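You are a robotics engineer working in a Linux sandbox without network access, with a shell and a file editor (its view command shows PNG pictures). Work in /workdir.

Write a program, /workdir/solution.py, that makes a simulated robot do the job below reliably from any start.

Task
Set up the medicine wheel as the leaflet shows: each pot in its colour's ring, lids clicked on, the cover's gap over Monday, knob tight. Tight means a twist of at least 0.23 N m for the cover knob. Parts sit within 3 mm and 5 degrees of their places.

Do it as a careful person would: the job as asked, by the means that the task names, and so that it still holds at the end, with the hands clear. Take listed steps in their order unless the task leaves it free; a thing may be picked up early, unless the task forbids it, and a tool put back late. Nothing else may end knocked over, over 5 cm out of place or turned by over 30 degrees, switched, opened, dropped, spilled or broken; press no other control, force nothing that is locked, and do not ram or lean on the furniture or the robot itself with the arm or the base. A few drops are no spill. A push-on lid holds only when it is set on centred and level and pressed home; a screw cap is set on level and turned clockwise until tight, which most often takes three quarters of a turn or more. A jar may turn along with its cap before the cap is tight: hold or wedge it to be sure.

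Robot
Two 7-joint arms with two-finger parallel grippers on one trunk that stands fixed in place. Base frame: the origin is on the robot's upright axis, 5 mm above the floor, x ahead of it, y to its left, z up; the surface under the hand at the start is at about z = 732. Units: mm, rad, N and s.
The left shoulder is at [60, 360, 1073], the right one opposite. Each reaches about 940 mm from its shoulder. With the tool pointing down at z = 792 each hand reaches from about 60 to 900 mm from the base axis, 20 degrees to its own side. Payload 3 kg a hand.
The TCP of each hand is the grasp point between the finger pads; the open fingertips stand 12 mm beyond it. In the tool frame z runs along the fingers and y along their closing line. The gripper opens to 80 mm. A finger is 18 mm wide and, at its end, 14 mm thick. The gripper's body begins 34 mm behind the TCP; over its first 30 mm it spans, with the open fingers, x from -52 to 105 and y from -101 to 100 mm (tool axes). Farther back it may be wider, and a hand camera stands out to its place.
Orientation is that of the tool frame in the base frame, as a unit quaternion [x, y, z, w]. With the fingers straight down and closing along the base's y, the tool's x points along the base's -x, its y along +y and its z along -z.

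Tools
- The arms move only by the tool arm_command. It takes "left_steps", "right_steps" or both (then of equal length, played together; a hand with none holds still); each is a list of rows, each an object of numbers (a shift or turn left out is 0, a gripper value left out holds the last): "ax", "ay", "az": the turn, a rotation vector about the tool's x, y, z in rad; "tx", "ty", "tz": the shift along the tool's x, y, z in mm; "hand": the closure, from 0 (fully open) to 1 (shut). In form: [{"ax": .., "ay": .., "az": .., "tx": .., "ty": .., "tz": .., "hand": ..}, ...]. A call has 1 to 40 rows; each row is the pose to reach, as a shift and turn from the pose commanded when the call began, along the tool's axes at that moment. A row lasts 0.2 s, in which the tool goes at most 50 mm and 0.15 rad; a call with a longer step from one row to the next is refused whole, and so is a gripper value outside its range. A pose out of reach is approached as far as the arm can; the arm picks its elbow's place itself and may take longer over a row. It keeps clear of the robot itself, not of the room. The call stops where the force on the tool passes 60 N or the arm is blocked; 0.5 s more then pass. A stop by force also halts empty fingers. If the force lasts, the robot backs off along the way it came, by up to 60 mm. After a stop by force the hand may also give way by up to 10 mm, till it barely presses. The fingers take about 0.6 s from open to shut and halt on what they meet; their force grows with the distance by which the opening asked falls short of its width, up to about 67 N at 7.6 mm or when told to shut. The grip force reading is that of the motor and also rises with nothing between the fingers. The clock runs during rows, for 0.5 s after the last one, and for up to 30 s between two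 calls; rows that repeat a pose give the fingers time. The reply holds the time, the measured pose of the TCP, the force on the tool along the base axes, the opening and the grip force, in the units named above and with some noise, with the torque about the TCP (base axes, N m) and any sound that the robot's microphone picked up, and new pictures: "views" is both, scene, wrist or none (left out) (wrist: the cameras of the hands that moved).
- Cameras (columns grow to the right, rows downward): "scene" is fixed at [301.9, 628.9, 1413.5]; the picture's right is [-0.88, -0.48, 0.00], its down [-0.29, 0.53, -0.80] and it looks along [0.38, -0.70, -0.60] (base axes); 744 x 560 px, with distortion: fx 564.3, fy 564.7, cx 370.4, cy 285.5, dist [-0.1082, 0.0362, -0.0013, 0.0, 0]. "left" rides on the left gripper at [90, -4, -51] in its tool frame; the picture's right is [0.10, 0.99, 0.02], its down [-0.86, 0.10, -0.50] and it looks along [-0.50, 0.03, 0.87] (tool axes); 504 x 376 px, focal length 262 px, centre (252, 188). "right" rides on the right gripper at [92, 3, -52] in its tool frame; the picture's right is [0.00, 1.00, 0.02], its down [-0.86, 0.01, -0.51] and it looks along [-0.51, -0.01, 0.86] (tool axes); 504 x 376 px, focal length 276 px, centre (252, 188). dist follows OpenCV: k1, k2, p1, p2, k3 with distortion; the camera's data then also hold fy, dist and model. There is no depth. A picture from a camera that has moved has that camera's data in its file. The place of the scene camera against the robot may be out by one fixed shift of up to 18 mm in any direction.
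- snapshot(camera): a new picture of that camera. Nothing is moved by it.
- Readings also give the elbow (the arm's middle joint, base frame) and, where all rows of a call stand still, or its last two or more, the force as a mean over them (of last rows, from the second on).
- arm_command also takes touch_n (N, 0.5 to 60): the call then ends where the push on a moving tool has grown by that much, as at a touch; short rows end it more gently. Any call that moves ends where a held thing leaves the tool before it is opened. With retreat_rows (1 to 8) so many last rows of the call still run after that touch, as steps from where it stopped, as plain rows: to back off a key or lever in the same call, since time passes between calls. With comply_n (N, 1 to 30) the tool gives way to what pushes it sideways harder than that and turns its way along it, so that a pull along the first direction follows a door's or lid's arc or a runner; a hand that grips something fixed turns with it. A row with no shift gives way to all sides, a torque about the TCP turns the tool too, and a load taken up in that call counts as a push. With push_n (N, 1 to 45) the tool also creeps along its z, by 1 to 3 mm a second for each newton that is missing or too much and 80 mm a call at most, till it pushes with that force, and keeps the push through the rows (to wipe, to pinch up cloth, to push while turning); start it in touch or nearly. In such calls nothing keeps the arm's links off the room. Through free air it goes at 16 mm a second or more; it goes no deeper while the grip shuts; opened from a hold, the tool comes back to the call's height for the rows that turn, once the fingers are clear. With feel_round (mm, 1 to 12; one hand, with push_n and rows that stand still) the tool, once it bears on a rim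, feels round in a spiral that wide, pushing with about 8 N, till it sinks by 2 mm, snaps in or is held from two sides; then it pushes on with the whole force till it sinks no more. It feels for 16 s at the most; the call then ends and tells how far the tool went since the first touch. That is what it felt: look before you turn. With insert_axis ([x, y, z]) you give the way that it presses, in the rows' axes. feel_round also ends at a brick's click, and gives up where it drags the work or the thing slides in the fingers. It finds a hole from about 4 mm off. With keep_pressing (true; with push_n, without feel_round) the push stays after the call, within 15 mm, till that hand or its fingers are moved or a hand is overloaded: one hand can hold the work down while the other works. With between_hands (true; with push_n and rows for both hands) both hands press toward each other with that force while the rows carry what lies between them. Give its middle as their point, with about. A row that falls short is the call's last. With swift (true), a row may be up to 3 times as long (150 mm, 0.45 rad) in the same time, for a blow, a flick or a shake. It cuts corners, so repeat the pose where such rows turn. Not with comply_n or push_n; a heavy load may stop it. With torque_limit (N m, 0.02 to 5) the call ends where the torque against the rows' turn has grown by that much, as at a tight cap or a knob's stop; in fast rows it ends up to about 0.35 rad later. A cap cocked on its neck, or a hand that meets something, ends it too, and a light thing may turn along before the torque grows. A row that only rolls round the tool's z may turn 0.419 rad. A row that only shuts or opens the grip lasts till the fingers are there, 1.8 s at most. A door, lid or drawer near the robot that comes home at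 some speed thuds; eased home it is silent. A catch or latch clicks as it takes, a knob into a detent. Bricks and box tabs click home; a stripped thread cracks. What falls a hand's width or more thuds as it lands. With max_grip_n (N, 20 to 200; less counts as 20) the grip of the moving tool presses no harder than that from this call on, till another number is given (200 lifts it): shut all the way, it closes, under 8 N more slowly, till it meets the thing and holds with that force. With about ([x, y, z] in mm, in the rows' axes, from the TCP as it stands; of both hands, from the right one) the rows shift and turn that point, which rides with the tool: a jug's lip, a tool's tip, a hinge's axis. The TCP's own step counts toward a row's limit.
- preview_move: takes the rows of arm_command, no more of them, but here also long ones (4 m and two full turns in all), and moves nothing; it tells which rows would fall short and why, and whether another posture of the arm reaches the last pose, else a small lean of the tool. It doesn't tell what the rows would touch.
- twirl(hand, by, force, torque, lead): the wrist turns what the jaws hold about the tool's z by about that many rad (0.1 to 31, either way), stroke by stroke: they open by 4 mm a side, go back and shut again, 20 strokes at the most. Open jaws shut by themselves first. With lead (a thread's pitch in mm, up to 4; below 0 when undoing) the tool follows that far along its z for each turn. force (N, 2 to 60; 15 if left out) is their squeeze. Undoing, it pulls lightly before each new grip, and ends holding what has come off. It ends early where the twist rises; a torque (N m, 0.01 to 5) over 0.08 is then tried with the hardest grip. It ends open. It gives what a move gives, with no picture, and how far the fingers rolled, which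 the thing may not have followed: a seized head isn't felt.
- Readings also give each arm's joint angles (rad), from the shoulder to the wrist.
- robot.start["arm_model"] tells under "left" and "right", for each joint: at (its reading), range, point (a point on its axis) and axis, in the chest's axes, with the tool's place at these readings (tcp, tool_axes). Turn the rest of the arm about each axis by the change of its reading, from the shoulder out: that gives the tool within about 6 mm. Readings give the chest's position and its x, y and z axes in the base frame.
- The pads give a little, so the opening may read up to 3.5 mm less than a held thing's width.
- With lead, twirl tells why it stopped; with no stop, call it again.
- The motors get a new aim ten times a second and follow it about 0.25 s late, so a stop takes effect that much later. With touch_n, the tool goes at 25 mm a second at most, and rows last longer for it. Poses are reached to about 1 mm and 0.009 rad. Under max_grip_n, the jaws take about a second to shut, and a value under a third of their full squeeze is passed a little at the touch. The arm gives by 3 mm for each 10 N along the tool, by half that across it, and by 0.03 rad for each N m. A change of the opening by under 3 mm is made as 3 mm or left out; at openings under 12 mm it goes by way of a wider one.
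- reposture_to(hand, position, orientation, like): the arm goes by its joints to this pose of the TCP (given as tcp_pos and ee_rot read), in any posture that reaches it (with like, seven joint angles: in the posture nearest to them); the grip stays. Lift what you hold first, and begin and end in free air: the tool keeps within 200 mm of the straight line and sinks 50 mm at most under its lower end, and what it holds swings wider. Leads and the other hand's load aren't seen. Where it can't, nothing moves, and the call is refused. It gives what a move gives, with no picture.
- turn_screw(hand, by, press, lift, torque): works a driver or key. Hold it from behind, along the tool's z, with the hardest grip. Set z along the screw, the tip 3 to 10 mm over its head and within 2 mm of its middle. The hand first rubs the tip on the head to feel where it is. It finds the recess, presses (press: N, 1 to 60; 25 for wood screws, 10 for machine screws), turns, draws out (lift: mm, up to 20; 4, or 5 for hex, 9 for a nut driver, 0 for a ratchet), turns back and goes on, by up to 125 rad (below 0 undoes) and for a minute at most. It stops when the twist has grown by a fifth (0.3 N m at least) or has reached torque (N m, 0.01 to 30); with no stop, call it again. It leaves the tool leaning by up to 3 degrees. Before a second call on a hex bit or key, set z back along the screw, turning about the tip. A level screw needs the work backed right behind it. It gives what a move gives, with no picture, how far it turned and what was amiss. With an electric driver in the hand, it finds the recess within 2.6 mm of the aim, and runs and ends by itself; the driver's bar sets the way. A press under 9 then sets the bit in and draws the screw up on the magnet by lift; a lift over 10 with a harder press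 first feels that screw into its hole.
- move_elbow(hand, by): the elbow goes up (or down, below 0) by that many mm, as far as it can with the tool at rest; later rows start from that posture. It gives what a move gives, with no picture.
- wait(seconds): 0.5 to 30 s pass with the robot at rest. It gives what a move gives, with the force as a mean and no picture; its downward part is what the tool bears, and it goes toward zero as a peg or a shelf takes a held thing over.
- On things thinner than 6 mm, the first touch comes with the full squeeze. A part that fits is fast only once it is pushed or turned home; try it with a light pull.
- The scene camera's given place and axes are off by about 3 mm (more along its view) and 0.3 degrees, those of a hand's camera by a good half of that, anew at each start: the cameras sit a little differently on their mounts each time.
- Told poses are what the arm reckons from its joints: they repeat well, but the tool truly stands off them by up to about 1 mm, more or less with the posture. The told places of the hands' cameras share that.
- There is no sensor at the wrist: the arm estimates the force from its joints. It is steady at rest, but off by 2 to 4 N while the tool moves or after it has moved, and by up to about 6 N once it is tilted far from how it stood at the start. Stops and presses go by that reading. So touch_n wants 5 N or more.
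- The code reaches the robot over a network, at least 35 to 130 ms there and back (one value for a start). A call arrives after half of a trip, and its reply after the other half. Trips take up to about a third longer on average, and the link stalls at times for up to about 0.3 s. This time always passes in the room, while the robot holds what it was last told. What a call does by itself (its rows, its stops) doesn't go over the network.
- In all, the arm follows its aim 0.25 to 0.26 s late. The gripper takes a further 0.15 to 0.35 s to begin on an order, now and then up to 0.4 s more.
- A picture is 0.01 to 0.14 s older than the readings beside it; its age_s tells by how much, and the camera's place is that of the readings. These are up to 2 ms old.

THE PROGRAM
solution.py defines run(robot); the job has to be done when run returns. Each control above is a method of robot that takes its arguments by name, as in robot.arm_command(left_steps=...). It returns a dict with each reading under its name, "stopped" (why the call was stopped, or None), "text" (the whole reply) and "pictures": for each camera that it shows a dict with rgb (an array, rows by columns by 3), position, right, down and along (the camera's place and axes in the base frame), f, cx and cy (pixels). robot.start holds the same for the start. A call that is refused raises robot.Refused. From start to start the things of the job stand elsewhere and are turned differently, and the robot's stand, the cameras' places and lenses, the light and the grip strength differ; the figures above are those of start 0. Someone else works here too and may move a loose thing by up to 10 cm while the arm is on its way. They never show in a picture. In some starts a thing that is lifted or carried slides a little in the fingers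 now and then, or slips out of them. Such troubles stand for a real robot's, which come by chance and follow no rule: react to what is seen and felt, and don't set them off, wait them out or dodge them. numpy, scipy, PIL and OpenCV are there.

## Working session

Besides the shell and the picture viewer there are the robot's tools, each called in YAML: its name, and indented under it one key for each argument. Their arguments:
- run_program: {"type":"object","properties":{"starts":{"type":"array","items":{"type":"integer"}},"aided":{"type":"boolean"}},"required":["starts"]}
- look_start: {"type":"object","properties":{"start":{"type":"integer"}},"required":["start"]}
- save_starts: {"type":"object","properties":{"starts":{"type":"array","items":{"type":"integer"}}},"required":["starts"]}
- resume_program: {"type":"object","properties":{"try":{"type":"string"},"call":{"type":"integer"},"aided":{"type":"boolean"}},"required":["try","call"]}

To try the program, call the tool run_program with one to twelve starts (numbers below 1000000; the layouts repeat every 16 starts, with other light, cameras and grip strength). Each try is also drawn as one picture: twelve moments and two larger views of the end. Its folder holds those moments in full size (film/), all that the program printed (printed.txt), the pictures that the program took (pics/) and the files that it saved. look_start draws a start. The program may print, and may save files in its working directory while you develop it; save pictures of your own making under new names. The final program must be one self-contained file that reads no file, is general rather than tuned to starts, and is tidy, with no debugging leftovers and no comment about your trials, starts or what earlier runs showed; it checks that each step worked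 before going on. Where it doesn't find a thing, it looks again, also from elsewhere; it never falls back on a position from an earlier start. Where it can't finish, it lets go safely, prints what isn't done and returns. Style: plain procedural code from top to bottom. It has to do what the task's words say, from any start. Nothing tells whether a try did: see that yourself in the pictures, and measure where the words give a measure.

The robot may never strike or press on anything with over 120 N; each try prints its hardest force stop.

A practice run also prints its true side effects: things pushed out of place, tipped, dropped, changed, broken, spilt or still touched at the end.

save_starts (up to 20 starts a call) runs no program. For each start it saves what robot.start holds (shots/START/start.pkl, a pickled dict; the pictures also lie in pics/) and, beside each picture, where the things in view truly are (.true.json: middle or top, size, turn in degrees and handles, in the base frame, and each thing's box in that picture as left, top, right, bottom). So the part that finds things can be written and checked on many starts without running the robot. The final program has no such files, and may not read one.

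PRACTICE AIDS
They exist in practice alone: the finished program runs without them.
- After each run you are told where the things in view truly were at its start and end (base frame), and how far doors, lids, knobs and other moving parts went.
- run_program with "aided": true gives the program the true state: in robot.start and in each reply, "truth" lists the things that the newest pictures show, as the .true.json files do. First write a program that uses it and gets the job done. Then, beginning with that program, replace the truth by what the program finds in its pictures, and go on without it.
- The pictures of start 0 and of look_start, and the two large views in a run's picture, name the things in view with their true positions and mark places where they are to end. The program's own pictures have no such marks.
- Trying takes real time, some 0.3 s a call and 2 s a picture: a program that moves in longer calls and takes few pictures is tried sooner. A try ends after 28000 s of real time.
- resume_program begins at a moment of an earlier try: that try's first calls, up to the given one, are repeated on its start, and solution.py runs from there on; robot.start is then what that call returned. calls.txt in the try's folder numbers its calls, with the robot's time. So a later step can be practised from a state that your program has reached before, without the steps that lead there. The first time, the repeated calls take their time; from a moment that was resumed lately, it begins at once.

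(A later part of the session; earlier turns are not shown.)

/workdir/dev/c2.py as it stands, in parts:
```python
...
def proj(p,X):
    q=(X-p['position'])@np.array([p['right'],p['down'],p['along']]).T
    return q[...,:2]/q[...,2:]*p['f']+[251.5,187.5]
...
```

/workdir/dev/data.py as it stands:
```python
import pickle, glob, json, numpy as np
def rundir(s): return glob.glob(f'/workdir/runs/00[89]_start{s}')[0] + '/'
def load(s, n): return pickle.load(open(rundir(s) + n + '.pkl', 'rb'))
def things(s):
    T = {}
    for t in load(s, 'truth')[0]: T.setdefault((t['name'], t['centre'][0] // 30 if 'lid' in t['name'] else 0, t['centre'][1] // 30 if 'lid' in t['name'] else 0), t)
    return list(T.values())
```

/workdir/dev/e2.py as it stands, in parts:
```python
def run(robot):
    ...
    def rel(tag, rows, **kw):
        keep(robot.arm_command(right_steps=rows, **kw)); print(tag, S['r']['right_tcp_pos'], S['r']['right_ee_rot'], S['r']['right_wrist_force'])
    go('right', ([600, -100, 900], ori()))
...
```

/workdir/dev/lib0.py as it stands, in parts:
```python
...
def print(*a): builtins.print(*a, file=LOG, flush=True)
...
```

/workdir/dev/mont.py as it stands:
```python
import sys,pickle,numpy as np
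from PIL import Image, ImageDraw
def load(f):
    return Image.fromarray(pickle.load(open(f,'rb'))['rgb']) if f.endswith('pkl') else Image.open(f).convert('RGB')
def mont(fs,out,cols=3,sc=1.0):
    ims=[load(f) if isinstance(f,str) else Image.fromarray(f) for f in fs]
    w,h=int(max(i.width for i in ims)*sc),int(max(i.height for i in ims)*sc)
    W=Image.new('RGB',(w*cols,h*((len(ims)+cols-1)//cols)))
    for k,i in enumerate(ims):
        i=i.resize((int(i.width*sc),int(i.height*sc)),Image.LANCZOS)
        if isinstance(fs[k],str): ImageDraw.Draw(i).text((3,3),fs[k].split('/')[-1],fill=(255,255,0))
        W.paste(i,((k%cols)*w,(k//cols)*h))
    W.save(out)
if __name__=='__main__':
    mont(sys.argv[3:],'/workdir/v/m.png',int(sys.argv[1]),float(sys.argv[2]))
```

```bash
mkdir -p /workdir/dev/src && cd /workdir/dev && cat > src/a_head.py <<'E'
"""Set up the medicine wheel: pots, lids, sleeve, cover, washer and knob, in the leaflet's order.

Lengths are in mm and angles in degrees, in the robot's base frame unless said otherwise.
"""
import itertools

import cv2
import numpy as np
from scipy import ndimage
from scipy.optimize import least_squares, linear_sum_assignment
from scipy.spatial.transform import Rotation

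# The rings run clockwise from Monday, which is red.
DAYS = ['red', 'orange', 'yellow', 'green', 'blue', 'purple', 'pink']
HUE = dict(red=358, orange=23, yellow=48, green=126, blue=225, purple=268, pink=334, cover=181, washer=43)

# The kit's proportions as (radius, height). Its scale in width and in height is measured on the spot.
SHAPE = dict(wheel=(104.5, 13.3), ring=(21.4, 23.0), post=(4.0, 90.6), lid=(19.6, 11.3), sleeve=(13.9, 41.0),
             cover=(84.3, 3.0), hub=(16.7, 17.0), washer=(12.9, 7.6), knob=(18.3, 18.0),
             **{day: (16.85, 34.0) for day in DAYS})
RING_CIRCLE = 61.6
HALF_GAP = 25.3

SIDE = dict(left=1, right=-1)
UP = np.array([0.0, 0.0, 1.0])
LIGHT = np.full(3, 1 / 3)

# What is known so far of the robot and of the things on the table.
world = {}


E
cat > src/b_vision.py <<'E'
# ---------------------------------------------------------------- geometry

def heading(angle):
    """Level unit vectors at these angles from the x axis."""
    angle = np.radians(angle)
    return np.stack([np.cos(angle), np.sin(angle), 0 * angle], -1)


def bearing(vector):
    return np.degrees(np.arctan2(vector[1], vector[0]))


def wrapped(angle):
    return (angle + 180) % 360 - 180


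def apart(a, b):
    """Level distance between points."""
    return np.linalg.norm((np.asarray(a) - b)[..., :2], axis=-1)


def rotation(yaw, pitch=0.0):
    return Rotation.from_euler('ZY', [yaw, pitch], degrees=True).as_matrix()


def size(kind):
    """Radius and height of a part of this kit."""
    return SHAPE[kind] * world['scale']


def ring_offsets():
    return RING_CIRCLE * heading(-np.arange(7) * 360 / 7)


# ---------------------------------------------------------------- pictures

def make_view(picture, hand, tcp, tool, gap):
    """A hand camera's picture, balanced so that the table's grey is 100, with the fingers masked out."""
    rgb = cv2.GaussianBlur(picture['rgb'].astype(np.float32), (0, 0), 0.7)
    coarse = cv2.blur(rgb, (5, 5))[::4, ::4].reshape(-1, 3) + 1
    tint = np.log(coarse[:, [0, 2]] / coarse[:, [1]])
    counts = ndimage.gaussian_filter(np.histogram2d(*tint.T, bins=50, range=[[-0.25, 0.25]] * 2)[0], 1)
    off_grey = np.linalg.norm(tint + 0.245 - np.array(np.unravel_index(counts.argmax(), counts.shape)) / 100, axis=1)
    grey = coarse[off_grey < off_grey.min() + 0.04]
    rgb *= 100 / np.median(grey) * grey.mean() / grey.mean(0)
    u, _, v = np.linalg.svd([picture['right'], picture['down'], picture['along']])
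    view = dict(hand=hand, tcp=tcp, tool=tool, rgb=rgb, hsv=cv2.cvtColor(rgb, cv2.COLOR_RGB2HSV), axes=u @ v,
                eye=np.array(picture['position'], float), f=picture['f'],
                centre=np.array([picture['cx'], picture['cy']]) - 0.5, free=np.zeros(rgb.shape[:2], np.uint8))
    view['free'][3:-3, 3:-3] = 1
    for side in (1, -1):
        finger = [(x, side * (gap / 2 + y), z) for x in (-13, 13)
                  for y, z in ((-4, 16), (18, 16), (32, -18), (32, -45), (-4, -45))]
        mask_out(view, tcp + np.array(finger) @ tool.T)
    return view


def camera(view, mount=None):
    """Place and axes of a view's camera, corrected for how it sits on its bracket."""
    mount = world['mount'][view['hand']] if mount is None else mount
    twist = Rotation.from_rotvec(view['tool'] @ mount[3:], degrees=True).as_matrix()
    return view['eye'] + view['tool'] @ mount[:3], view['axes'] @ twist.T


def project(view, points, mount=None):
    eye, axes = camera(view, mount)
    local = (points - eye) @ axes.T
    return local[..., :2] / np.maximum(local[..., 2:], 1) * view['f'] + view['centre']


def on_level(view, pixel, z):
    """Where the ray through a pixel meets the level z."""
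    eye, axes = camera(view)
    ray = np.append((pixel - view['centre']) / view['f'], 1) @ axes
    return eye + ray * (z - eye[2]) / min(ray[2], -0.05)


def sample(image, pixels):
    """Values of an image at a two-dimensional array of pixels, 0 outside it."""
    return cv2.remap(image, pixels.astype(np.float32), None, cv2.INTER_LINEAR)


def mask_out(view, points):
    cv2.fillConvexPoly(view['free'], cv2.convexHull(project(view, points).astype(np.int32)), 0)


def blobs(view, kind):
    """Centre and area of each patch that has the colour of this kind of part."""
    hue, saturation, value = cv2.split(view['hsv'])
    if kind in HUE:
        masks = [(abs(wrapped(hue - HUE[kind])) < width) & (saturation > 0.2) for width in (12, 22)]
    elif kind == 'lid':
        masks = [(value > level) & (saturation < 0.2) for level in (85, 100, 118, 140, 165)]
    else:
        masks = [(value < level) & (saturation < 0.4) for level in (36, 44, 54, 66, 80)]
    found = []
    for mask in masks:
        _, _, stats, centres = cv2.connectedComponentsWithStats(mask * view['free'])
        found += [(centre, area) for centre, (_, _, width, height, area) in zip(centres[1:], stats[1:])
                  if area > max(40, 0.25 * width * height)]
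    return found


# ---------------------------------------------------------------- fitting outlines to pictures
# An outline has a row of nine numbers for each point: its place, the edge's direction there, and the
# colour that grows toward the edge's left.

def tint(kind):
    if kind not in HUE:
        return LIGHT if kind == 'lid' else -LIGHT
    return np.cos(np.radians(HUE[kind] - np.array([0, 120, 240]))) * 0.82


def edge(points, directions, colour):
    return np.hstack(np.broadcast_arrays(points, directions, colour))


def arc(radius, z, colour, first=0.0, last=360.0, count=32, at=0.0):
    angles = first + (last - first) * (np.arange(count) + 0.5) / count
    return edge(at + radius * heading(angles) + z * UP, heading(angles + 90), colour)


def line(start, end, colour, count):
    return edge(np.linspace(start, end, count + 2)[1:-1], (end - start) / np.linalg.norm(end - start), colour)


def silhouette(eye, radius, bottom, top, colour, at=0.0):
    """Outline of an upright cylinder seen from the eye."""
    near = bearing(eye - at)
    half = np.degrees(np.arccos(radius / max(apart(eye, at), 1.02 * radius)))
    left, right = at + radius * heading(near - half), at + radius * heading(near + half)
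    count = int((top - bottom) / 5)
    return np.vstack([arc(radius, top, colour, near + half, near + 360 - half, 18, at),
                      arc(radius, bottom, colour, near - half, near + half, 12, at),
                      line(left + top * UP, left + bottom * UP, colour, count),
                      line(right + bottom * UP, right + top * UP, colour, count)])


def wheel_outline(eye):
    """Outline of the plate, its rings and the parts on it, less the edges that those parts hide."""
    seated = [part for part in world['parts'] if part['seated']]
    edges, blocks = [arc(SHAPE['wheel'][0], 11.0, LIGHT, count=120)], []
    for day, at in zip(DAYS, ring_offsets()):
        here = [part['kind'] for part in seated if part['day'] == day]
        edges.append(silhouette(eye, SHAPE['ring'][0], 13.3, 23.0, tint(day), at))
        if day in here:
            edges.append(arc(18.6, 52.0, LIGHT, at=at) if 'lid' in here else arc(16.85, 47.3, tint(day), at=at))
            blocks.append((at, 20.5, 51.0) if 'lid' in here else (at, 18.0, 47.0))
        else:
            edges.append(arc(17.5, 23.0, -tint(day), bearing(eye - at) - 70, bearing(eye - at) + 70, 12, at))
    blocks += [(0.0, SHAPE[part['kind']][0] + 1, 55.0) for part in seated if part['kind'] in ('sleeve', 'cover')]
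    edges = np.vstack(edges)
    for at, radius, top in blocks:
        ray = eye - edges[:, :3]
        nearest = ((at - edges[:, :3]) * ray)[:, :2].sum(1) / apart(ray, 0) ** 2
        share = np.minimum(np.maximum(nearest, 0), (top - edges[:, 2]) / ray[:, 2])
        edges[(share >= 0) & (apart(edges[:, :3] + share[:, None] * ray, at) < radius), 6:] = 0
    return edges


def outline(kind, eye):
    """Outline of a part of nominal size in its own frame. The cover's gap and Monday lie along x."""
    (radius, height), colour = SHAPE[kind], tint(kind)
    if kind == 'wheel':
        return wheel_outline(eye)
    if kind == 'lid':
        return arc(radius - 1, height, colour)
    if kind == 'cover':
        return np.vstack([arc(radius, height / 2, colour, HALF_GAP, 360 - HALF_GAP, 60),
                          line(30 * heading(HALF_GAP) + UP * 1.5, radius * heading(HALF_GAP) + UP * 1.5, colour, 16),
                          line(radius * heading(-HALF_GAP) + UP * 1.5, 30 * heading(-HALF_GAP) + UP * 1.5, colour, 16),
                          arc(4.8, SHAPE['hub'][1], -LIGHT, count=16)])
    edges = silhouette(eye, radius, 0.0, 13.0 if kind == 'knob' else height, colour)
    if kind in ('sleeve', 'washer'):
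        return np.vstack([edges, arc(4.8, height, -LIGHT, count=12)])
    return edges


def drawn(view, kind, place, turn, mount=None, width=None):
    """A part's outline in a view: pixels, inward normals and colours."""
    frame = turn * (world['scale'][[0, 0, 1]] if width is None else [width, width, world['scale'][1]])
    edges = outline(kind, np.linalg.solve(frame, camera(view, mount)[0] - place))
    points = place + edges[:, :3] @ frame.T
    pixels, ahead = project(view, np.stack([points, points + 0.05 * edges[:, 3:6] @ frame.T]), mount)
    normals = (ahead - pixels)[:, ::-1] * [1, -1]
    return pixels, normals / (np.linalg.norm(normals, axis=1, keepdims=True) + 1e-9), edges[:, 6:]


def edge_offsets(view, pixels, normals, colours, reach):
    """For each outline point: how far off the picture's edge lies, whether there is one, whether it is in view."""
    steps = np.arange(-reach - 2.5, reach + 2.6, 0.5)
    profile = (sample(view['rgb'], pixels[:, None] + normals[:, None] * steps[:, None]) * colours[:, None]).sum(2)
    slope = 2 * ndimage.gaussian_filter1d(profile, 1.0, order=1)[:, 3:-3]
    steps = steps[3:-3]
    best = 1 + np.argmax((slope * np.exp(-0.3 * (steps / reach) ** 2))[:, 1:-1], axis=1)
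    before, peak, after = (slope[np.arange(len(best)), best + k] for k in (-1, 0, 1))
    offsets = steps[best] + np.clip(0.25 * (after - before) / (abs(2 * peak - before - after) + 1e-6), -0.5, 0.5)
    shown = (sample(view['free'], pixels[None])[0] > 0) & colours.any(1)
    return offsets, shown & (peak > 2) & (peak >= np.maximum(before, after)), shown


def fit(views, draw, start, spread, reaches):
    """Adjust the numbers in start, each known to about its spread, till draw(numbers, view) lies on the edges."""
    numbers, pull = np.array(start, float), np.diag(1 / np.square(spread))
    for reach in reaches:
        slopes, misses = [], []
        for view in views:
            pixels, normals, colours = draw(numbers, view)
            offsets, found, _ = edge_offsets(view, pixels, normals, colours, reach)
            nudged = [draw(numbers + nudge, view)[0] for nudge in np.eye(len(numbers)) / 1000]
            slopes.append(1000 * ((nudged - pixels) * normals).sum(2).T[found])
            misses.append(offsets[found])
        slopes, misses, change = np.vstack(slopes), np.concatenate(misses), 0 * numbers
        for width in (2.0, 1.0, 0.6, 0.4, 0.4):
            weighted = slopes.T / (1 + ((misses - slopes @ change) / (width * reach)) ** 2) ** 2
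            change = np.linalg.solve(weighted @ slopes + pull, weighted @ misses + pull @ (start - numbers))
        numbers += change
    return numbers


def support(view, kind, place, turn, least=0.6):
    """The share of a part's outline that the picture bears out; NaN where too little of it is in view."""
    pixels, normals, colours = drawn(view, kind, place, turn)
    slack = 0.8 + 0.6 * view['f'] / np.linalg.norm(place - view['eye'])
    offsets, found, shown = edge_offsets(view, pixels, normals, colours, 2 * slack)
    return (found & (abs(offsets) < slack)).sum() / shown.sum() if shown.mean() > least else np.nan


def fit_part(views, kind, place, yaw, reaches, rise=0.01):
    """Place and yaw of a part that stands near the given ones; its height is known to about rise."""
    numbers = fit(views, lambda n, view: drawn(view, kind, n[:3], rotation(n[3])), [*place, yaw],
                  [20, 20, rise, 20], reaches)
    return numbers[:3], numbers[3]


# ---------------------------------------------------------------- finding things

def ring_pattern(view, z):
    """Pixels of the rings, by their number, where a view shows at least five in the wheel's pattern."""
    spots = [(k, centre, complex(*on_level(view, centre, z)[:2])) for k, day in enumerate(DAYS)
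             for centre, _ in blobs(view, day)]
    ring, places = np.array([s[0] for s in spots]), np.array([s[2] for s in spots])
    unit = np.exp(-2j * np.pi * ring / 7)
    best, best_score = {}, 0
    for i, j in itertools.combinations(range(len(spots)), 2):
        arm = (places[i] - places[j]) / (unit[i] - unit[j]) if ring[i] != ring[j] else 0
        if 0.7 < abs(arm) / RING_CIRCLE < 1.4:
            miss = abs(places - places[i] - arm * (unit - unit[i])) / abs(arm)
            match = {ring[n]: n for n in sorted(np.flatnonzero(miss < 0.12), key=lambda n: -miss[n])}
            score = sum(1 - 4 * miss[n] for n in match.values())
            if len(match) >= 5 and score > best_score:
                best, best_score = {k: spots[n][1] for k, n in match.items()}, score
    return best


def find_wheel(views):
    """Triangulate the rings, which gives the wheel's place and width and the table's height."""
    def misses(numbers, sightings):
        rings = numbers[:3] + numbers[4] * ring_offsets() @ rotation(numbers[3]).T + 19 * UP
        return np.concatenate([(project(view, rings[list(seen)]) - list(seen.values())).ravel()
                               for view, seen in sightings])

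    sightings = [(view, seen) for view in views if (seen := ring_pattern(view, world['table'] + 19))]
    best = []
    for pair in itertools.combinations(sightings, 2):
        view, seen = pair[0]
        rings = np.array([on_level(view, pixel, world['table']) for pixel in seen.values()])
        start = [*rings.mean(0), bearing(rings[0] - rings.mean(0)) + list(seen)[0] * 360 / 7, 1]
        numbers = least_squares(misses, start, args=[pair]).x
        agreeing = [s for s in sightings if abs(misses(numbers, [s])).mean() < 2.5]
        if apart(view['eye'], pair[1][0]['eye']) > 100 and 0.75 < numbers[4] < 1.3 and len(agreeing) > max(len(best), 1):
            best, wheel = agreeing, least_squares(misses, numbers, args=[agreeing], loss='soft_l1').x
    if best:
        world.update(wheel=wheel[:3], monday=wheel[3], table=wheel[2], scale=np.array([wheel[4], 1.0]))
        calibrate(views, (4, 3, 2, 1.5))
    return bool(best)


def calibrate(views, reaches):
    """Fit the wheel and the cameras' seats on their brackets to all these views at once."""
    def draw(n, view):
        return drawn(view, 'wheel', n[:3], rotation(n[3]), n[5:11] if view['hand'] == 'left' else n[11:], n[4])

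    views = [view for view in views if sample(view['free'], project(view, world['wheel'] + ring_offsets())[None]).any()]
    start = [*world['wheel'], world['monday'], world['scale'][0], *world['mount']['left'], *world['mount']['right']]
    numbers = fit(views, draw, start, [10, 10, 10, 10, 0.1] + [0.5, 0.5, 0.5, 0.06, 0.06, 0.06] * 2, reaches)
    world.update(wheel=numbers[:3], monday=numbers[3], table=numbers[2], mount=dict(left=numbers[5:11], right=numbers[11:]))
    world['scale'][0] = numbers[4]


def gap_bearing(view, place):
    """The direction in which a cover at this place shows least of its colour."""
    angles = np.arange(0, 360, 3.0)
    pixels = project(view, place + size('cover')[0] * np.array([0.55, 0.7, 0.85])[:, None, None] * heading(angles))
    colour = sample(view['rgb'], pixels) @ tint('cover')
    shown = sample(view['free'], pixels) > 0
    colour = np.where(shown, colour > 0.4 * np.percentile(colour, 90), 0.6).mean(0)
    return angles[ndimage.gaussian_filter1d(colour, 5, mode='wrap').argmin()]


def hue_at(view, kind, place):
    """Hue and saturation of a part's rim."""
    radius, height = size(kind)
    pixels = project(view, place + 0.8 * radius * heading(np.arange(0, 360, 10.0)) + 0.85 * height * UP)
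    colour = np.median(sample(view['rgb'], pixels[None]), axis=1, keepdims=True)
    return cv2.cvtColor(colour, cv2.COLOR_RGB2HSV)[0, 0, :2]


def sight(views, kind):
    """All that could be an upright part of this kind on the table, the likeliest first."""
    radius, height = size(kind)
    rim = radius * heading(np.arange(0, 360, 20.0))
    body = np.vstack([rim + height * UP, rim + height * UP * (kind == 'lid')])
    guesses = []
    for view in views:
        for centre, area in blobs(view, kind):
            place = on_level(view, centre, world['table'] + body[:, 2].mean()) - body.mean(0)
            filled = area / (1 + cv2.contourArea(cv2.convexHull(project(view, place + body).astype(np.float32))))
            if 0.5 < filled < 1.6 and size('wheel')[0] < apart(place, world['wheel']) < 900:
                guesses.append((abs(filled - 1), place, gap_bearing(view, place) if kind == 'cover' else 0.0))
    tried, found = [], []
    for _, place, yaw in sorted(guesses, key=lambda guess: guess[0]):
        if any(apart(place, other) < 0.4 * min(radius, 20) for other in tried):
            continue
        tried.append(place)
        showing = [view for view in views if support(view, kind, place, rotation(yaw)) >= 0]
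        showing = sorted(showing, key=lambda view: np.linalg.norm(view['eye'] - place))[:5]
        if showing:
            reach = max(3, 0.25 * radius * showing[0]['f'] / np.linalg.norm(showing[0]['eye'] - place))
            place, yaw = fit_part(showing, kind, place, yaw, np.geomspace(reach, 2, 5 if kind == 'cover' else 3))
            shares = np.nan_to_num([support(view, kind, place, rotation(yaw), 0.4) for view in showing])
            hue, saturation = hue_at(showing[shares.argmax()], kind, place)
            if (saturation > 0.2 and abs(wrapped(hue - HUE[kind])) < 20) if kind in HUE else saturation < 0.25:
                score = np.sort(shares)[-3:].sum() / min(3, max(len(shares), min(2, len(views))))
                found.append(dict(kind=kind, place=place, yaw=yaw, hue=hue, score=score))
    return sorted(found, key=lambda part: -part['score'])


E
cat > lib.py <<'E'
import glob, pickle, time, sys
exec(''.join(open(f).read() for f in sorted(glob.glob('/workdir/dev/src/[a-y]_*.py'))))
from data import load, things, rundir
def mk(s,n):
    p=load(s,n); return make_view(p,{'l':'left','r':'right'}[n[1]],p['tcp'],p['R'],80)
def begin(s):
    st=load(s,'start'); world.clear()
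    world.update(mount=dict(left=np.zeros(6),right=np.zeros(6)),parts=[],scale=np.ones(2),table=(st['left_tcp_pos'][2]+st['right_tcp_pos'][2])/2-330)
    return [mk(s,f's{h}{k}') for k in range(6) for h in 'lr']
NAME={'lid':'pot lid','sleeve':'centre sleeve','cover':'slotted cover','washer':'thick washer','knob':'cover knob','wheel':'medicine wheel base',**{d:d+' pot' for d in DAYS}}
def show(v,items,sc=2):
    im=cv2.resize(np.clip(v['rgb']*1.3,0,255).astype(np.uint8),None,fx=sc,fy=sc,interpolation=cv2.INTER_CUBIC)
    im[cv2.resize(v['free'],None,fx=sc,fy=sc)==0,2]//=2
    for kind,place,turn in items:
        px,n,c=drawn(v,kind,place,turn); o,f,sh=edge_offsets(v,px,n,c,3)
        for u,a,b,d in zip(px,o,f,sh):
            if d: cv2.circle(im,tuple(((u+.5)*sc-.5).round().astype(int)),1,(0,255,0) if b and abs(a)<1 else (255,0,255),-1)
    return im
E
cat > t1.py <<'E'
from lib import *
for s in map(int,sys.argv[1:]):
    V=begin(s); T=things(s); t0=time.time()
    ok=find_wheel(V); b=T[0]; t1=time.time()
    print(s,ok,'wheel err',np.round(world['wheel']-[*b['centre'][:2],b['foot_top_z'][0]],1),round(wrapped(world['monday']-b['yaw']+90),1),round(world['scale'][0]*209-b['size'][0],1),'t',round(t1-t0,1))
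    o=''
    for kind in DAYS+['lid','sleeve','knob','washer','cover']:
        F=sight(V,kind); tr=[t['centre'] for t in T if t['name']==NAME[kind]]; seen=[];L=[]
        for f in F:
            if any(apart(f['place'],q)<10 for q in seen) or f['score']<.4: continue
            seen.append(f['place']); d=min([apart(f['place'],c) for c in tr]+[999])
            other=[t['name'] for t in T if apart(f['place'],t['centre'])<20]
            L.append(f"{f['score']*100:.0f}"+(f"({d:.0f})" if d<8 else '?'+(other[0].split()[-1][:3] if other else '')))
        o+=f' {kind[:3]}:'+','.join(L)
    print('  ',o,'t',round(time.time()-t1,1))
E
export OMP_NUM_THREADS=1; (python3 t1.py $(seq 16 23) > /tmp/a & python3 t1.py $(seq 24 31) > /tmp/b; wait; cat /tmp/a /tmp/b)
```

```text
16 True wheel err [ 0.2 -0.3  1.5] -0.2 -0.1 t 1.2
    red:89?pot,84(1) ora:85(1) yel:96(1) gre:79(1) blu:80(1) pur:83(1) pin:90(0) lid:89(3),78?,74(1),72(2),72(1),70(1),70(3),44?,43?,43?,41? sle:92(1) kno:97?,47?,43?sle was:73(1) cov:98(4) t 3.8
17 True wheel err [-0.1  1.3  0.9] 0.5 -0.2 t 1.1
    red:87?pot,80(1) ora:87(1),84?pot yel:91(2) gre:79(1) blu:87(2) pur:85(1) pin:92(2) lid:92(2),91(1),90(1),88(1),85(2),78(2),77(1),46? sle:91(1) kno:90?,44?sle,42? was:80(1) cov:94(3) t 6.5
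18 True wheel err [-1.1  1.   3.6] 0.2 0.2 t 1.1
    red:92(1),91?pot ora:87(1) yel:84(2) gre:87(1) blu:93(1) pur:90(1) pin:94(2),92?pot lid:86(3),85(3),83(2),82?,76(4),73?,71(2),48?,47?,44?,41? sle:94(1),41? kno:93?,46? was:65(3) cov:89(4) t 4.7
19 True wheel err [-2.4  1.2  3.3] 0.0 0.2 t 1.0
    red:83(2) ora:80(3) yel:79(4) gre:76(3) blu:86(3) pur:79(3) pin:75(4) lid:86(3),84(5),84(5),81(3),80?,74?,68(5),51?,47? sle:83(5) kno:89?,47?sle was:68(5) cov:90(8) t 5.4
20 True wheel err [1.3 0.8 2.2] 0.4 -0.3 t 0.7
    red:94(3) ora:89(2) yel:85(2) gre:86(2) blu:90(2) pur:84(2) pin:86(2) lid:93(1),83?,78(1),77(1),77(2),72(1),71(1),42? sle:91(2) kno:84?,43?sle was:64(2) cov:94(5) t 4.2
21 True wheel err [0.3 0.4 2.6] -0.0 -0.0 t 1.1
    red:80(1) ora:90(1) yel:90(2) gre:79(1) blu:86(1) pur:84(0) pin:94(0) lid:86(1),83(0),83(1),82(1),77(0),77(1),73?,44?,43? sle:94(0) kno:92?,50?,46?sle was:86(0) cov:93(4) t 6.3
22 True wheel err [-0.9  0.5  2.1] -0.1 0.5 t 0.9
    red:82?pot,74(1) ora:82(1) yel:83(1) gre:79(1) blu:78(2) pur:75(1) pin:87(1) lid:95?,82(1),81(2),80(1),79?,79(2),78(1) sle:76(2) kno:82?,51?,43?sle,43?,42?,41?,40? was:77(1) cov:93(5) t 5.1
23 True wheel err [ 1.2 -1.2  0.4] -0.5 0.7 t 1.2
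    red:70(1) ora:79(1) yel:77(1) gre:68(1) blu:70(1) pur:63(0) pin:89(1) lid:88(1),80(1),77(1),72(1),69?,61?,59(2) sle:66(0),40? kno:76?,53?,49?sle,42? was:75(1) cov:89(2) t 4.8
24 True wheel err [-1.1  0.8  4.5] -0.1 -0.3 t 1.2
    red:96(1) ora:95(2) yel:90(1) gre:93(2) blu:94(1) pur:83(1) pin:96(2) lid:92(3),89?,88?,85(2),83(2),80(2),78(2),63?,43? sle:98(1) kno:89?,49?,43?sle was:73(3),48? cov:91(6) t 3.9
25 True wheel err [ 2.1  1.9 -1.3] 0.1 0.3 t 1.1
    red:82?pot,79(2) ora:79(4) yel:78(3) gre:77(3) blu:74(2) pur:73(4) pin:77(3) lid:91?,88(4),88(3),83(2),80(3),80(3),74?,41? sle:76(3) kno:90?,47?sle,44?,42?,41? was:75(3) cov:88(1) t 4.5
26 True wheel err [-2.7 -0.7  4.7] -0.0 -0.2 t 0.9
    red:89(3) ora:82(3) yel:85(3) gre:88(4) blu:87(3) pur:85(3) pin:86(2) lid:85(5),84(4),81(3),79?,77?,74(3),64(4) sle:74(3) kno:87?,43?sle was:66(4) cov:94?cov t 3.3
27 True wheel err [ 1.1  0.5 -1.3] -0.2 0.6 t 1.2
    red:76(2) ora:82(1) yel:83(1) gre:66(3) blu:81(1) pur:68(0) pin:82(2) lid:76(1),73(1),66?,65(1),65(2),61(1),57? sle:80(1) kno:79?,45?sle was:68(1) cov:78(6) t 3.2
28 True wheel err [-2.   0.4  5.1] -0.2 -0.6 t 1.2
    red:90(2),90?pot ora:91(1),87?pot yel:88(3) gre:80(2) blu:85(3) pur:83(2) pin:90(4) lid:81(3),76(3),75(4),73(3),71(4),71?,65(3) sle:89(3) kno:89?,42?sle,41?,40?pot,40? was:67(5) cov:90(1) t 5.9
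29 True wheel err [ 1.  -0.6 -0.8] 0.1 -0.2 t 1.1
    red:86(2) ora:79(1) yel:89(1) gre:83(1) blu:84(1) pur:83(1) pin:94(1) lid:78(1),74(2),74(1),73(2),68(1),64(3),57(2),41? sle:93(1),53?,42? kno:88?,41?sle was:74(2) cov:95(5) t 4.4
30 True wheel err [-0.8  0.7 -1. ] -0.4 -0.1 t 1.2
    red:74(1) ora:80(1) yel:89(1) gre:86(1) blu:69(0) pur:71(1) pin:88(0) lid:95(2),88(1),88(1),88(2),83(0),79(2),79(1),44? sle:70(0) kno:89(1),55?sle was:79(1) cov:90(4) t 4.6
31 True wheel err [-2.   0.   1.6] 0.4 -0.0 t 1.3
    red:87(1) ora:85(1) yel:89(1) gre:82(2) blu:83(1) pur:89(1) pin:86(1) lid:88(2),84(2),78(3),77(2),77(2),75(3),68(2) sle:91(2),42? kno:88(3),44?,42? was:74(3) cov:93(5) t 6.7
```

```bash
cd /workdir/dev && cat > t2.py <<'E'
from lib import *
import os
np.set_printoptions(precision=1,suppress=True,linewidth=200)
for s in map(int,sys.argv[1:]):
    V=begin(s); T=things(s); find_wheel(V); b=T[0]
    C=[mk(s,f'c{h}{k}') for k in range(4) for h in 'lr']
    world['scale'][1]=b['size'][2]/90.6
    t0=time.time(); calibrate(V+C,(10,7,4,3,2,1.5)); t1=time.time()
    tr=np.array([*b['centre'][:2],b['foot_top_z'][0]])
    E=np.array([fit_part([v],'wheel',world['wheel'],world['monday'],(4,2,1.5),1)[0]-world['wheel'] for v in C])
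    print(s,'err',world['wheel']-tr,'L',world['mount']['left']*[1,1,1,10,10,10],'R',world['mount']['right']*[1,1,1,10,10,10],'single',abs(E).max(0),'sup',np.array([100*support(v,'wheel',world['wheel'],rotation(world['monday']),.3) for v in C]).round().astype(int),round(t1-t0,1))
    pickle.dump(dict(world),open(f'/tmp/w{s}.pkl','wb'))
    o=''
    for f in sorted(glob.glob(rundir(s)+'h?_*.pkl')):
        n=os.path.basename(f)[:-4]; v=mk(s,n); t=min(T,key=lambda t:apart(v['tcp'],t['centre'])); kind=[k for k in NAME if NAME[k]==t['name']][0]
        F=[q for q in sight([v],kind) if apart(q['place'],t['centre'])<15]
        if not F: o+=f' {n}:NONE'; continue
        e=F[0]['place']-t['centre']
        if kind=='cover': e-=4*world['scale'][0]*heading(t['yaw']-90); e[2]=wrapped(F[0]['yaw']-t['yaw']+90)
        else: e=e[:2]
        e[:2]=(np.append(e[:2],0)@v['tool'])[:2]
        o+=f" {n[1]}{kind[:3]}{e}{F[0]['score']*100:.0f}"
    print('    ',o)
E
export OMP_NUM_THREADS=1; (python3 t2.py $(seq 16 23) > /tmp/a & python3 t2.py $(seq 24 31) > /tmp/b; wait; cat /tmp/a /tmp/b)
```

```text
16 err [ 1.2 -0.9  1.1] L [-0.4 -1.  -0.4 -1.1 -0.   1.6] R [-1.3 -0.5  0.2  0.7  0.7  1.1] single [1.2 1.1 0.4] sup [79 81 60 85 73 86 55 83] 2.3
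      lred[-0.9 -0.8]93 rlid[ 1.2 -2. ]50 rpin[ 0.6 -1.3]86 rsle[-0.3 -1.7]72 rcov[   0.4   -0.9 -140. ]41 rwas[ 0.4 -0.7]77
17 err [-0.8  0.2 -0.7] L [ 1.6 -1.  -1.5 -1.3  1.9  1.6] R [-1.5 -1.1  1.5  0.3 -0.1  2.3] single [0.3 0.2 0.5] sup [80 80 81 87 83 84 79 77] 2.1
      llid[ 0.8 -0.1]72 lora[0.7 0.1]90 lsle[ 1.1 -0.7]66 rlid[1.  0.9]62 rred[-0.7  0.4]76 hr_slotted:NONE rwas[1.1 0.4]86
18 err [ 0.9 -0.2  1.4] L [-1.5 -0.4 -2.1  1.7 -0.3 -0.1] R [-0.5  0.5  2.2  2.5 -0.7 -1.5] single [1.9 2.3 0.9] sup [86 82 47 84 83 79 34 83] 2.0
      lred[-1.6 -1. ]81 lsle[1.1 0.5]83 rlid[-0.5 -2. ]62 rcov[-0.4 -1.1  1.2]84 rwas[-0.3 -0.2]73
19 err [-0.5  0.1  2.6] L [-2.3 -0.3  1.9  0.7  0.5  0.6] R [-0.6 -1.2 -1.   0.2 -1.5  0. ] single [0.6 1.2 0.4] sup [82 82 75 83 79 87 47 85] 1.8
      llid[ 3.2 -0.7]53 lred[ 0.3 -0.1]79 lsle[ 0.9 -0.5]81 rlid[2. 0.]53 ryel[1.4 0.9]79 rcov[0.9 0.7 0.6]94 rwas[0.6 0.8]91
20 err [ 0.5 -0.4 -0.1] L [-1.  -1.1  1.7  0.9  0.6 -2.3] R [ 0.9 -1.5 -1.4 -0.5  1.6  0.9] single [0.3 0.6 0.5] sup [80 85 84 81 84 82 82 81] 1.4
      llid[ 0.7 -0.6]50 lred[-2.   0.3]90 lsle[ 0.3 -0.8]78 rlid[1.5 0.6]53 hr_slotted:NONE rwas[-0.2 -0.8]80
21 err [-0.2 -0.   1.2] L [-0.5 -1.4 -0.8  0.4  2.  -0.8] R [-1.9  0.6  1.7  0.2  3.2  0.9] single [1.  1.3 0.3] sup [81 81 83 49 86 81 81 57] 2.1
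      llid[1.  0.9]59 lred[ 0.9 -0.6]90 lsle[-0.4 -0.2]83 rlid[-0.6 -0.4]69 hr_slotted:NONE rwas[0.2 1. ]73
22 err [0.4 0.5 1.8] L [-0.   0.4 -2.9 -0.1  0.4 -1.2] R [-3.  -1.   4.   0.3  1.2 -0.4] single [0.3 0.3 0.2] sup [80 81 77 87 81 84 79 87] 1.7
      lred[ 0.1 -0.1]88 lsle[0.4 0.4]76 rlid[ 0.  -0.9]53 hr_slotted:NONE rwas[-0.  -0.8]82
23 err [ 1.1 -0.9 -0. ] L [ 0.1 -0.3 -2.6 -0.4  1.7  1.1] R [-2.5 -0.3  3.4  0.   2.2  1.7] single [0.7 0.2 0.5] sup [81 79 82 71 80 83 82 80] 2.1
      llid[0.9 0. ]56 lred[-0.3  0.4]81 lsle[-0.5 -0.4]90 rlid[ 0.3 -0.9]56 rora[-0.7 -0.5]86 hr_slotted:NONE rwas[ 0.7 -0.4]80
24 err [0.1 0.1 1.8] L [-1.3 -0.   0.6  0.4  1.4  0.9] R [-2.  -1.4  0.7 -1.5  0.8  2. ] single [0.5 0.3 0.3] sup [83 80 84 80 85 80 86 79] 2.3
      llid[2.3 0.2]56 lred[0.1 0.1]88 lsle[-0.  0.]95 rlid[1.1 0.5]53 hr_slotted:NONE rwas[0.7 0.3]82
25 err [ 0.7 -0.3 -0.2] L [-1.  -0.9  1.1 -0.2  2.6 -3. ] R [ 0.7 -3.3  0.2  0.   1.3 -1.1] single [1.1 0.6 1. ] sup [82 74 78 76 87 86 56 75] 2.0
      llid[ 0.9 -0.1]62 lred[-0.9 -0.4]93 lsle[-0.9  0.3]93 lwas[ 1.  -0.2]73 rlid[-1.7 -0.9]56 rpur[-0.5 -1.4]90 rcov[-0.9 -0.4  0.4]87
26 err [ 0.3 -0.8  3.6] L [-3.8 -1.5  1.7 -1.4  1.9 -1.6] R [-2.3  0.6 -0.6 -0.5 -0.2  0.2] single [0.2 0.4 0.4] sup [86 81 84 77 86 80 84 80] 1.9
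      llid[ 1.3 -1.9]62 lred[ 0.9 -0.6]76 hl_sleeve:NONE rlid[ 1.6 -0.6]50 rcov[ 0.8 -0.5 -0.2]94 rwas[ 0.6 -0.8]68
27 err [ 0.2  0.7 -0.3] L [-0.5 -1.  -1.7 -0.5  0.6  0.3] R [-1.  -1.   2.1 -2.5  1.  -0.5] single [0.8 0.6 0.8] sup [77 73 80 78 73 67 81 79] 2.0
      lred[0.  0.2]95 lsle[ 1.  -0.2]69 rlid[ 2.3 -0.3]44 hr_slotted:NONE rwas[ 0.9 -0.2]77
28 err [-0.   0.2  2.5] L [-1.  -0.5 -1.3 -1.1  0.9 -0.5] R [-3.6 -0.6  2.2 -0.8  0.5 -1. ] single [0.5 1.3 0.3] sup [79 66 81 72 81 75 83 52] 2.0
      llid[ 1.8 -0.5]56 lred[0.1 0.6]95 lsle[0.7 0. ]86 rlid[1.1 1. ]50 rcov[  0.9  -0.4 157.9]52 rwas[ 2.6 -0.1]61
29 err [ 0.3  0.  -0.5] L [ 0.2  0.4  1.  -0.7 -1.7 -0.5] R [ 1.1 -0.  -0.8 -0.9  1.4 -2.5] single [0.3 0.4 0.3] sup [82 81 83 81 83 80 85 82] 2.1
      lred[ 0.3 -0.3]88 lsle[0.5 0. ]74 rlid[ 1.9 -1.5]53 hr_slotted:NONE rwas[ 0.3 -0.7]73
30 err [-0.4 -0.3 -0.4] L [-0.4 -2.4 -1.1  1.   2.4 -2.1] R [-1.8 -0.2  2.4  1.   0.8 -1.6] single [0.9 0.5 0.6] sup [75 81 86 82 80 83 85 71] 2.2
      llid[1.6 0.1]47 lred[-0.7 -0.1]93 lsle[-0.4 -0.1]84 rkno[-0.7  0.2]79 rlid[0.8 1.5]50 rcov[  -0.5    1.2 -135. ]42 rwas[0.5 0.1]75
31 err [-0.4 -0.3 -0.3] L [ 0.6 -1.5 -2.6 -0.9 -1.1 -3.6] R [-1.5 -1.   2.6 -0.2  0.5  0.4] single [0.4 0.6 0.4] sup [79 79 77 78 76 79 78 83] 2.2
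      lred[ 0.4 -0.1]93 lsle[-0.1  0.2]91 lwas[0.5 0.3]84 rkno[ 0.6 -0.4]68 rlid[-0.6 -0.1]66 ryel[ 0.6 -0.3]76 rcov[-0.2 -0.3  0.3]84
```

```bash
cd /workdir/dev && cat > t3.py <<'E'
from lib import *
from mont import mont
ims=[]
def crop(v,kind,place,yaw,sc=4,w=55):
    im=show(v,[(kind,place,rotation(yaw))],sc); u=(project(v,place+UP*size(kind)[1]/2)*sc).astype(int)
    return im[max(0,u[1]-w*sc):u[1]+w*sc,max(0,u[0]-w*sc):u[0]+w*sc]
for s,n in [(20,'hl_lid'),(29,'hr_lid'),(30,'hl_lid'),(31,'hr_knob'),(30,'hr_washer'),(29,'hl_sleeve'),(31,'hr_pot'),(18,'cl3')]:
    world.update(pickle.load(open(f'/tmp/w{s}.pkl','rb'))); v=mk(s,n); T=things(s)
    if n[0]=='c': ims.append(show(v,[('wheel',world['wheel'],rotation(world['monday']))],1)[:,30:470]); continue
    t=min(T,key=lambda t:apart(v['tcp'],t['centre'])); kind=[k for k in NAME if NAME[k]==t['name']][0]
    f=[q for q in sight([v],kind) if apart(q['place'],t['centre'])<15][0]
    ims.append(crop(v,kind,f['place'],f['yaw']))
mont(ims,'/workdir/v/m.png',4)
E
python3 t3.py
```

```text
(no output)
```

View /workdir/v/m.png

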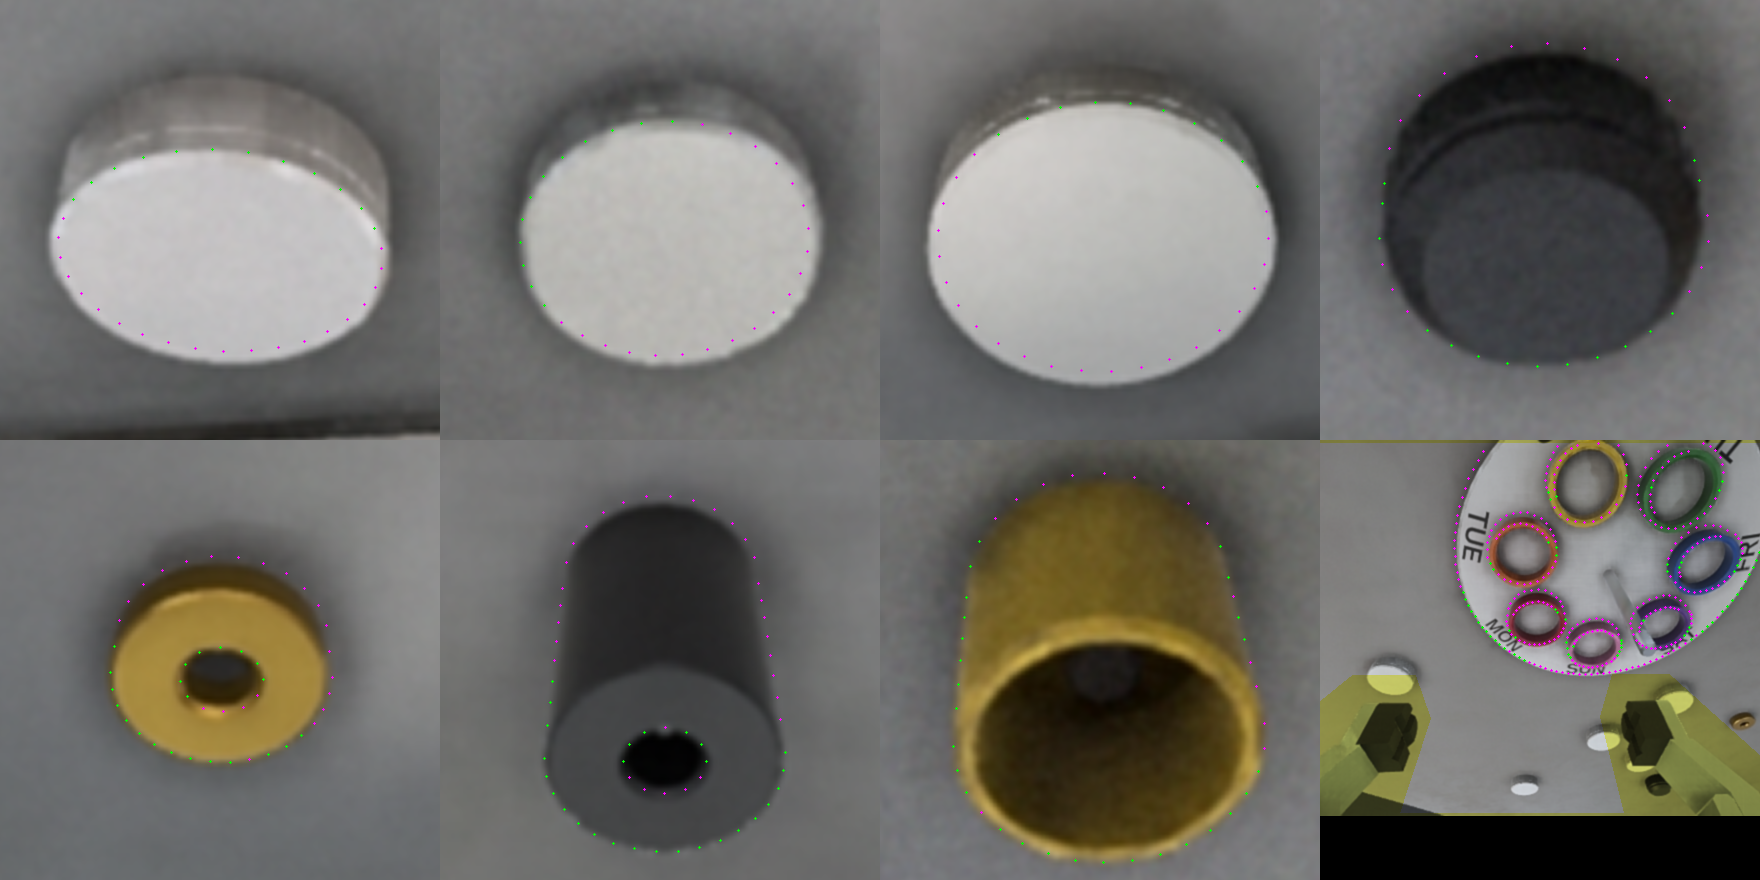

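```bash
cd /workdir/dev && cat > t4.py <<'E'
from lib import *
import os, lib
np.set_printoptions(precision=2,suppress=True,linewidth=200)
for s in (16,18,21):
    ref={}
    for n in ['cl0','cr0','cl1','cr1','cl2','cr2','cl3','cr3']:
        v=mk(s,n); A=v['axes']@v['tool']; e=(v['eye']-v['tcp'])@v['tool']; ref.setdefault(n[1],(A,e))
        print(s,n,Rotation.from_matrix(ref[n[1]][0].T@A).as_rotvec(degrees=True),e-ref[n[1]][1],load(s,n)['age_s'],end=' | ')
    print()
R={}
for s in range(16,32):
    world.update(pickle.load(open(f'/tmp/w{s}.pkl','rb'))); T=things(s)
    for f in sorted(glob.glob(rundir(s)+'h?_*.pkl')):
        n=os.path.basename(f)[:-4]; v=mk(s,n); t=min(T,key=lambda t:apart(v['tcp'],t['centre'])); kind=[k for k in NAME if NAME[k]==t['name']][0]
        if kind=='cover': continue
        r,h=SHAPE[kind]; c=tint(kind)
        def draw(x,view):
            def ol(k,eye):
                nb=bearing(eye)
                if kind=='lid': return np.vstack([arc(x[2],h-.5,c,nb+70,nb+290,24),arc(x[3],h,c,nb-60,nb+60,10)])
                e=silhouette(eye,x[2],x[3] if 0 else 0,13 if kind=='knob' else h,c); e[18:30,2]=x[3]
                return np.vstack([e,arc(x[4],h-x[5],-LIGHT,count=12)]) if kind in('sleeve','washer') else e
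            lib.outline=ol
            return drawn(view,kind,np.array([x[0],x[1],world['table']]),np.eye(3))
        x=fit([v],draw,[*t['centre'][:2],r,r-1 if kind=='lid' else 0,4.5,0],[9,9,3,3,2,2],(7,5,3,2,1.5))
        R.setdefault('pot' if kind in DAYS else kind,[]).append([*(np.append(x[:2]-t['centre'][:2],0)@v['tool'])[:2],*x[2:]])
for k in R: print(k,len(R[k]),np.median(R[k],0),np.std(R[k],0))
E
python3 t4.py
```

```text
Traceback (most recent call last):
  File "/workdir/dev/t4.py", line 7, in <module>
    v=mk(s,n); A=v['axes']@v['tool']; e=(v['eye']-v['tcp'])@v['tool']; ref.setdefault(n[1],(A,e))
  File "/workdir/dev/lib.py", line 5, in mk
    p=load(s,n); return make_view(p,{'l':'left','r':'right'}[n[1]],p['tcp'],p['R'],80)
                        ~~~~~~~~~^^^^^^^^^^^^^^^^^^^^^^^^^^^^^^^^^^^^^^^^^^^^^^^^^^^^^
  File "<string>", line 85, in make_view
  File "<string>", line 115, in mask_out
  File "<string>", line 97, in project
  File "<string>", line 91, in camera
KeyError: 'mount'
```

```bash
cd /workdir/dev && sed -i 's/^for s in (16,18,21):/begin(16)\nfor s in (16,18):/' t4.py && python3 t4.py
```

```text
16 cl0 [0. 0. 0.] [0. 0. 0.] 0.021 | 16 cr0 [0. 0. 0.] [0. 0. 0.] 0.026 | 16 cl1 [-0.04 -0.13 -0.16] [0.04 0.14 0.26] 0.028 | 16 cr1 [ 0.06  0.13 -0.05] [ 0.23 -0.12 -0.03] 0.033 | 16 cl2 [ 0.04 -0.03 -0.14] [ 0.09  0.3  -0.08] 0.036 | 16 cr2 [0.03 0.11 0.04] [ 0.02 -0.19  0.25] 0.041 | 16 cl3 [ 0.19  0.13 -0.18] [0.14 0.74 0.65] 0.018 | 16 cr3 [0.21 0.   0.  ] [ 0.16 -0.04  0.07] 0.03 | 
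18 cl0 [0. 0. 0.] [0. 0. 0.] 0.02 | 18 cr0 [0. 0. 0.] [0. 0. 0.] 0.04 | 18 cl1 [-0.06 -0.05 -0.02] [ 0.07  0.44 -0.15] 0.037 | 18 cr1 [ 0.02 -0.02  0.02] [-0.32 -0.02  0.35] 0.028 | 18 cl2 [-0.   -0.02  0.06] [-0.12 -0.13 -0.1 ] 0.038 | 18 cr2 [-0.06 -0.03 -0.26] [-0.07  0.23  0.13] 0.039 | 18 cl3 [ 0.12 -0.02  0.09] [ 0.24  0.31 -0.6 ] 0.019 | 18 cr3 [-0.12 -0.07 -0.21] [0.36 0.12 0.17] 0.029 | 
pot 22 [ 0.33 -0.13 16.65  1.52  4.5   0.  ] [0.82 0.57 0.08 0.15 0.   0.  ]
lid 26 [ 0.32 -0.14 19.6  19.87  4.5   0.  ] [0.77 0.59 0.1  0.22 0.   0.  ]
sleeve 16 [ 0.21 -0.16 13.49  0.54  4.28  0.69] [0.66 0.46 0.1  0.41 0.28 0.43]
washer 16 [ 0.27 -0.27 12.51  0.72  4.52  0.55] [0.69 0.55 0.07 2.01 0.38 0.53]
knob 2 [ 0.04 -0.25 17.68  0.04  4.5   0.  ] [0.25 0.41 0.15 0.86 0.   0.  ]
```

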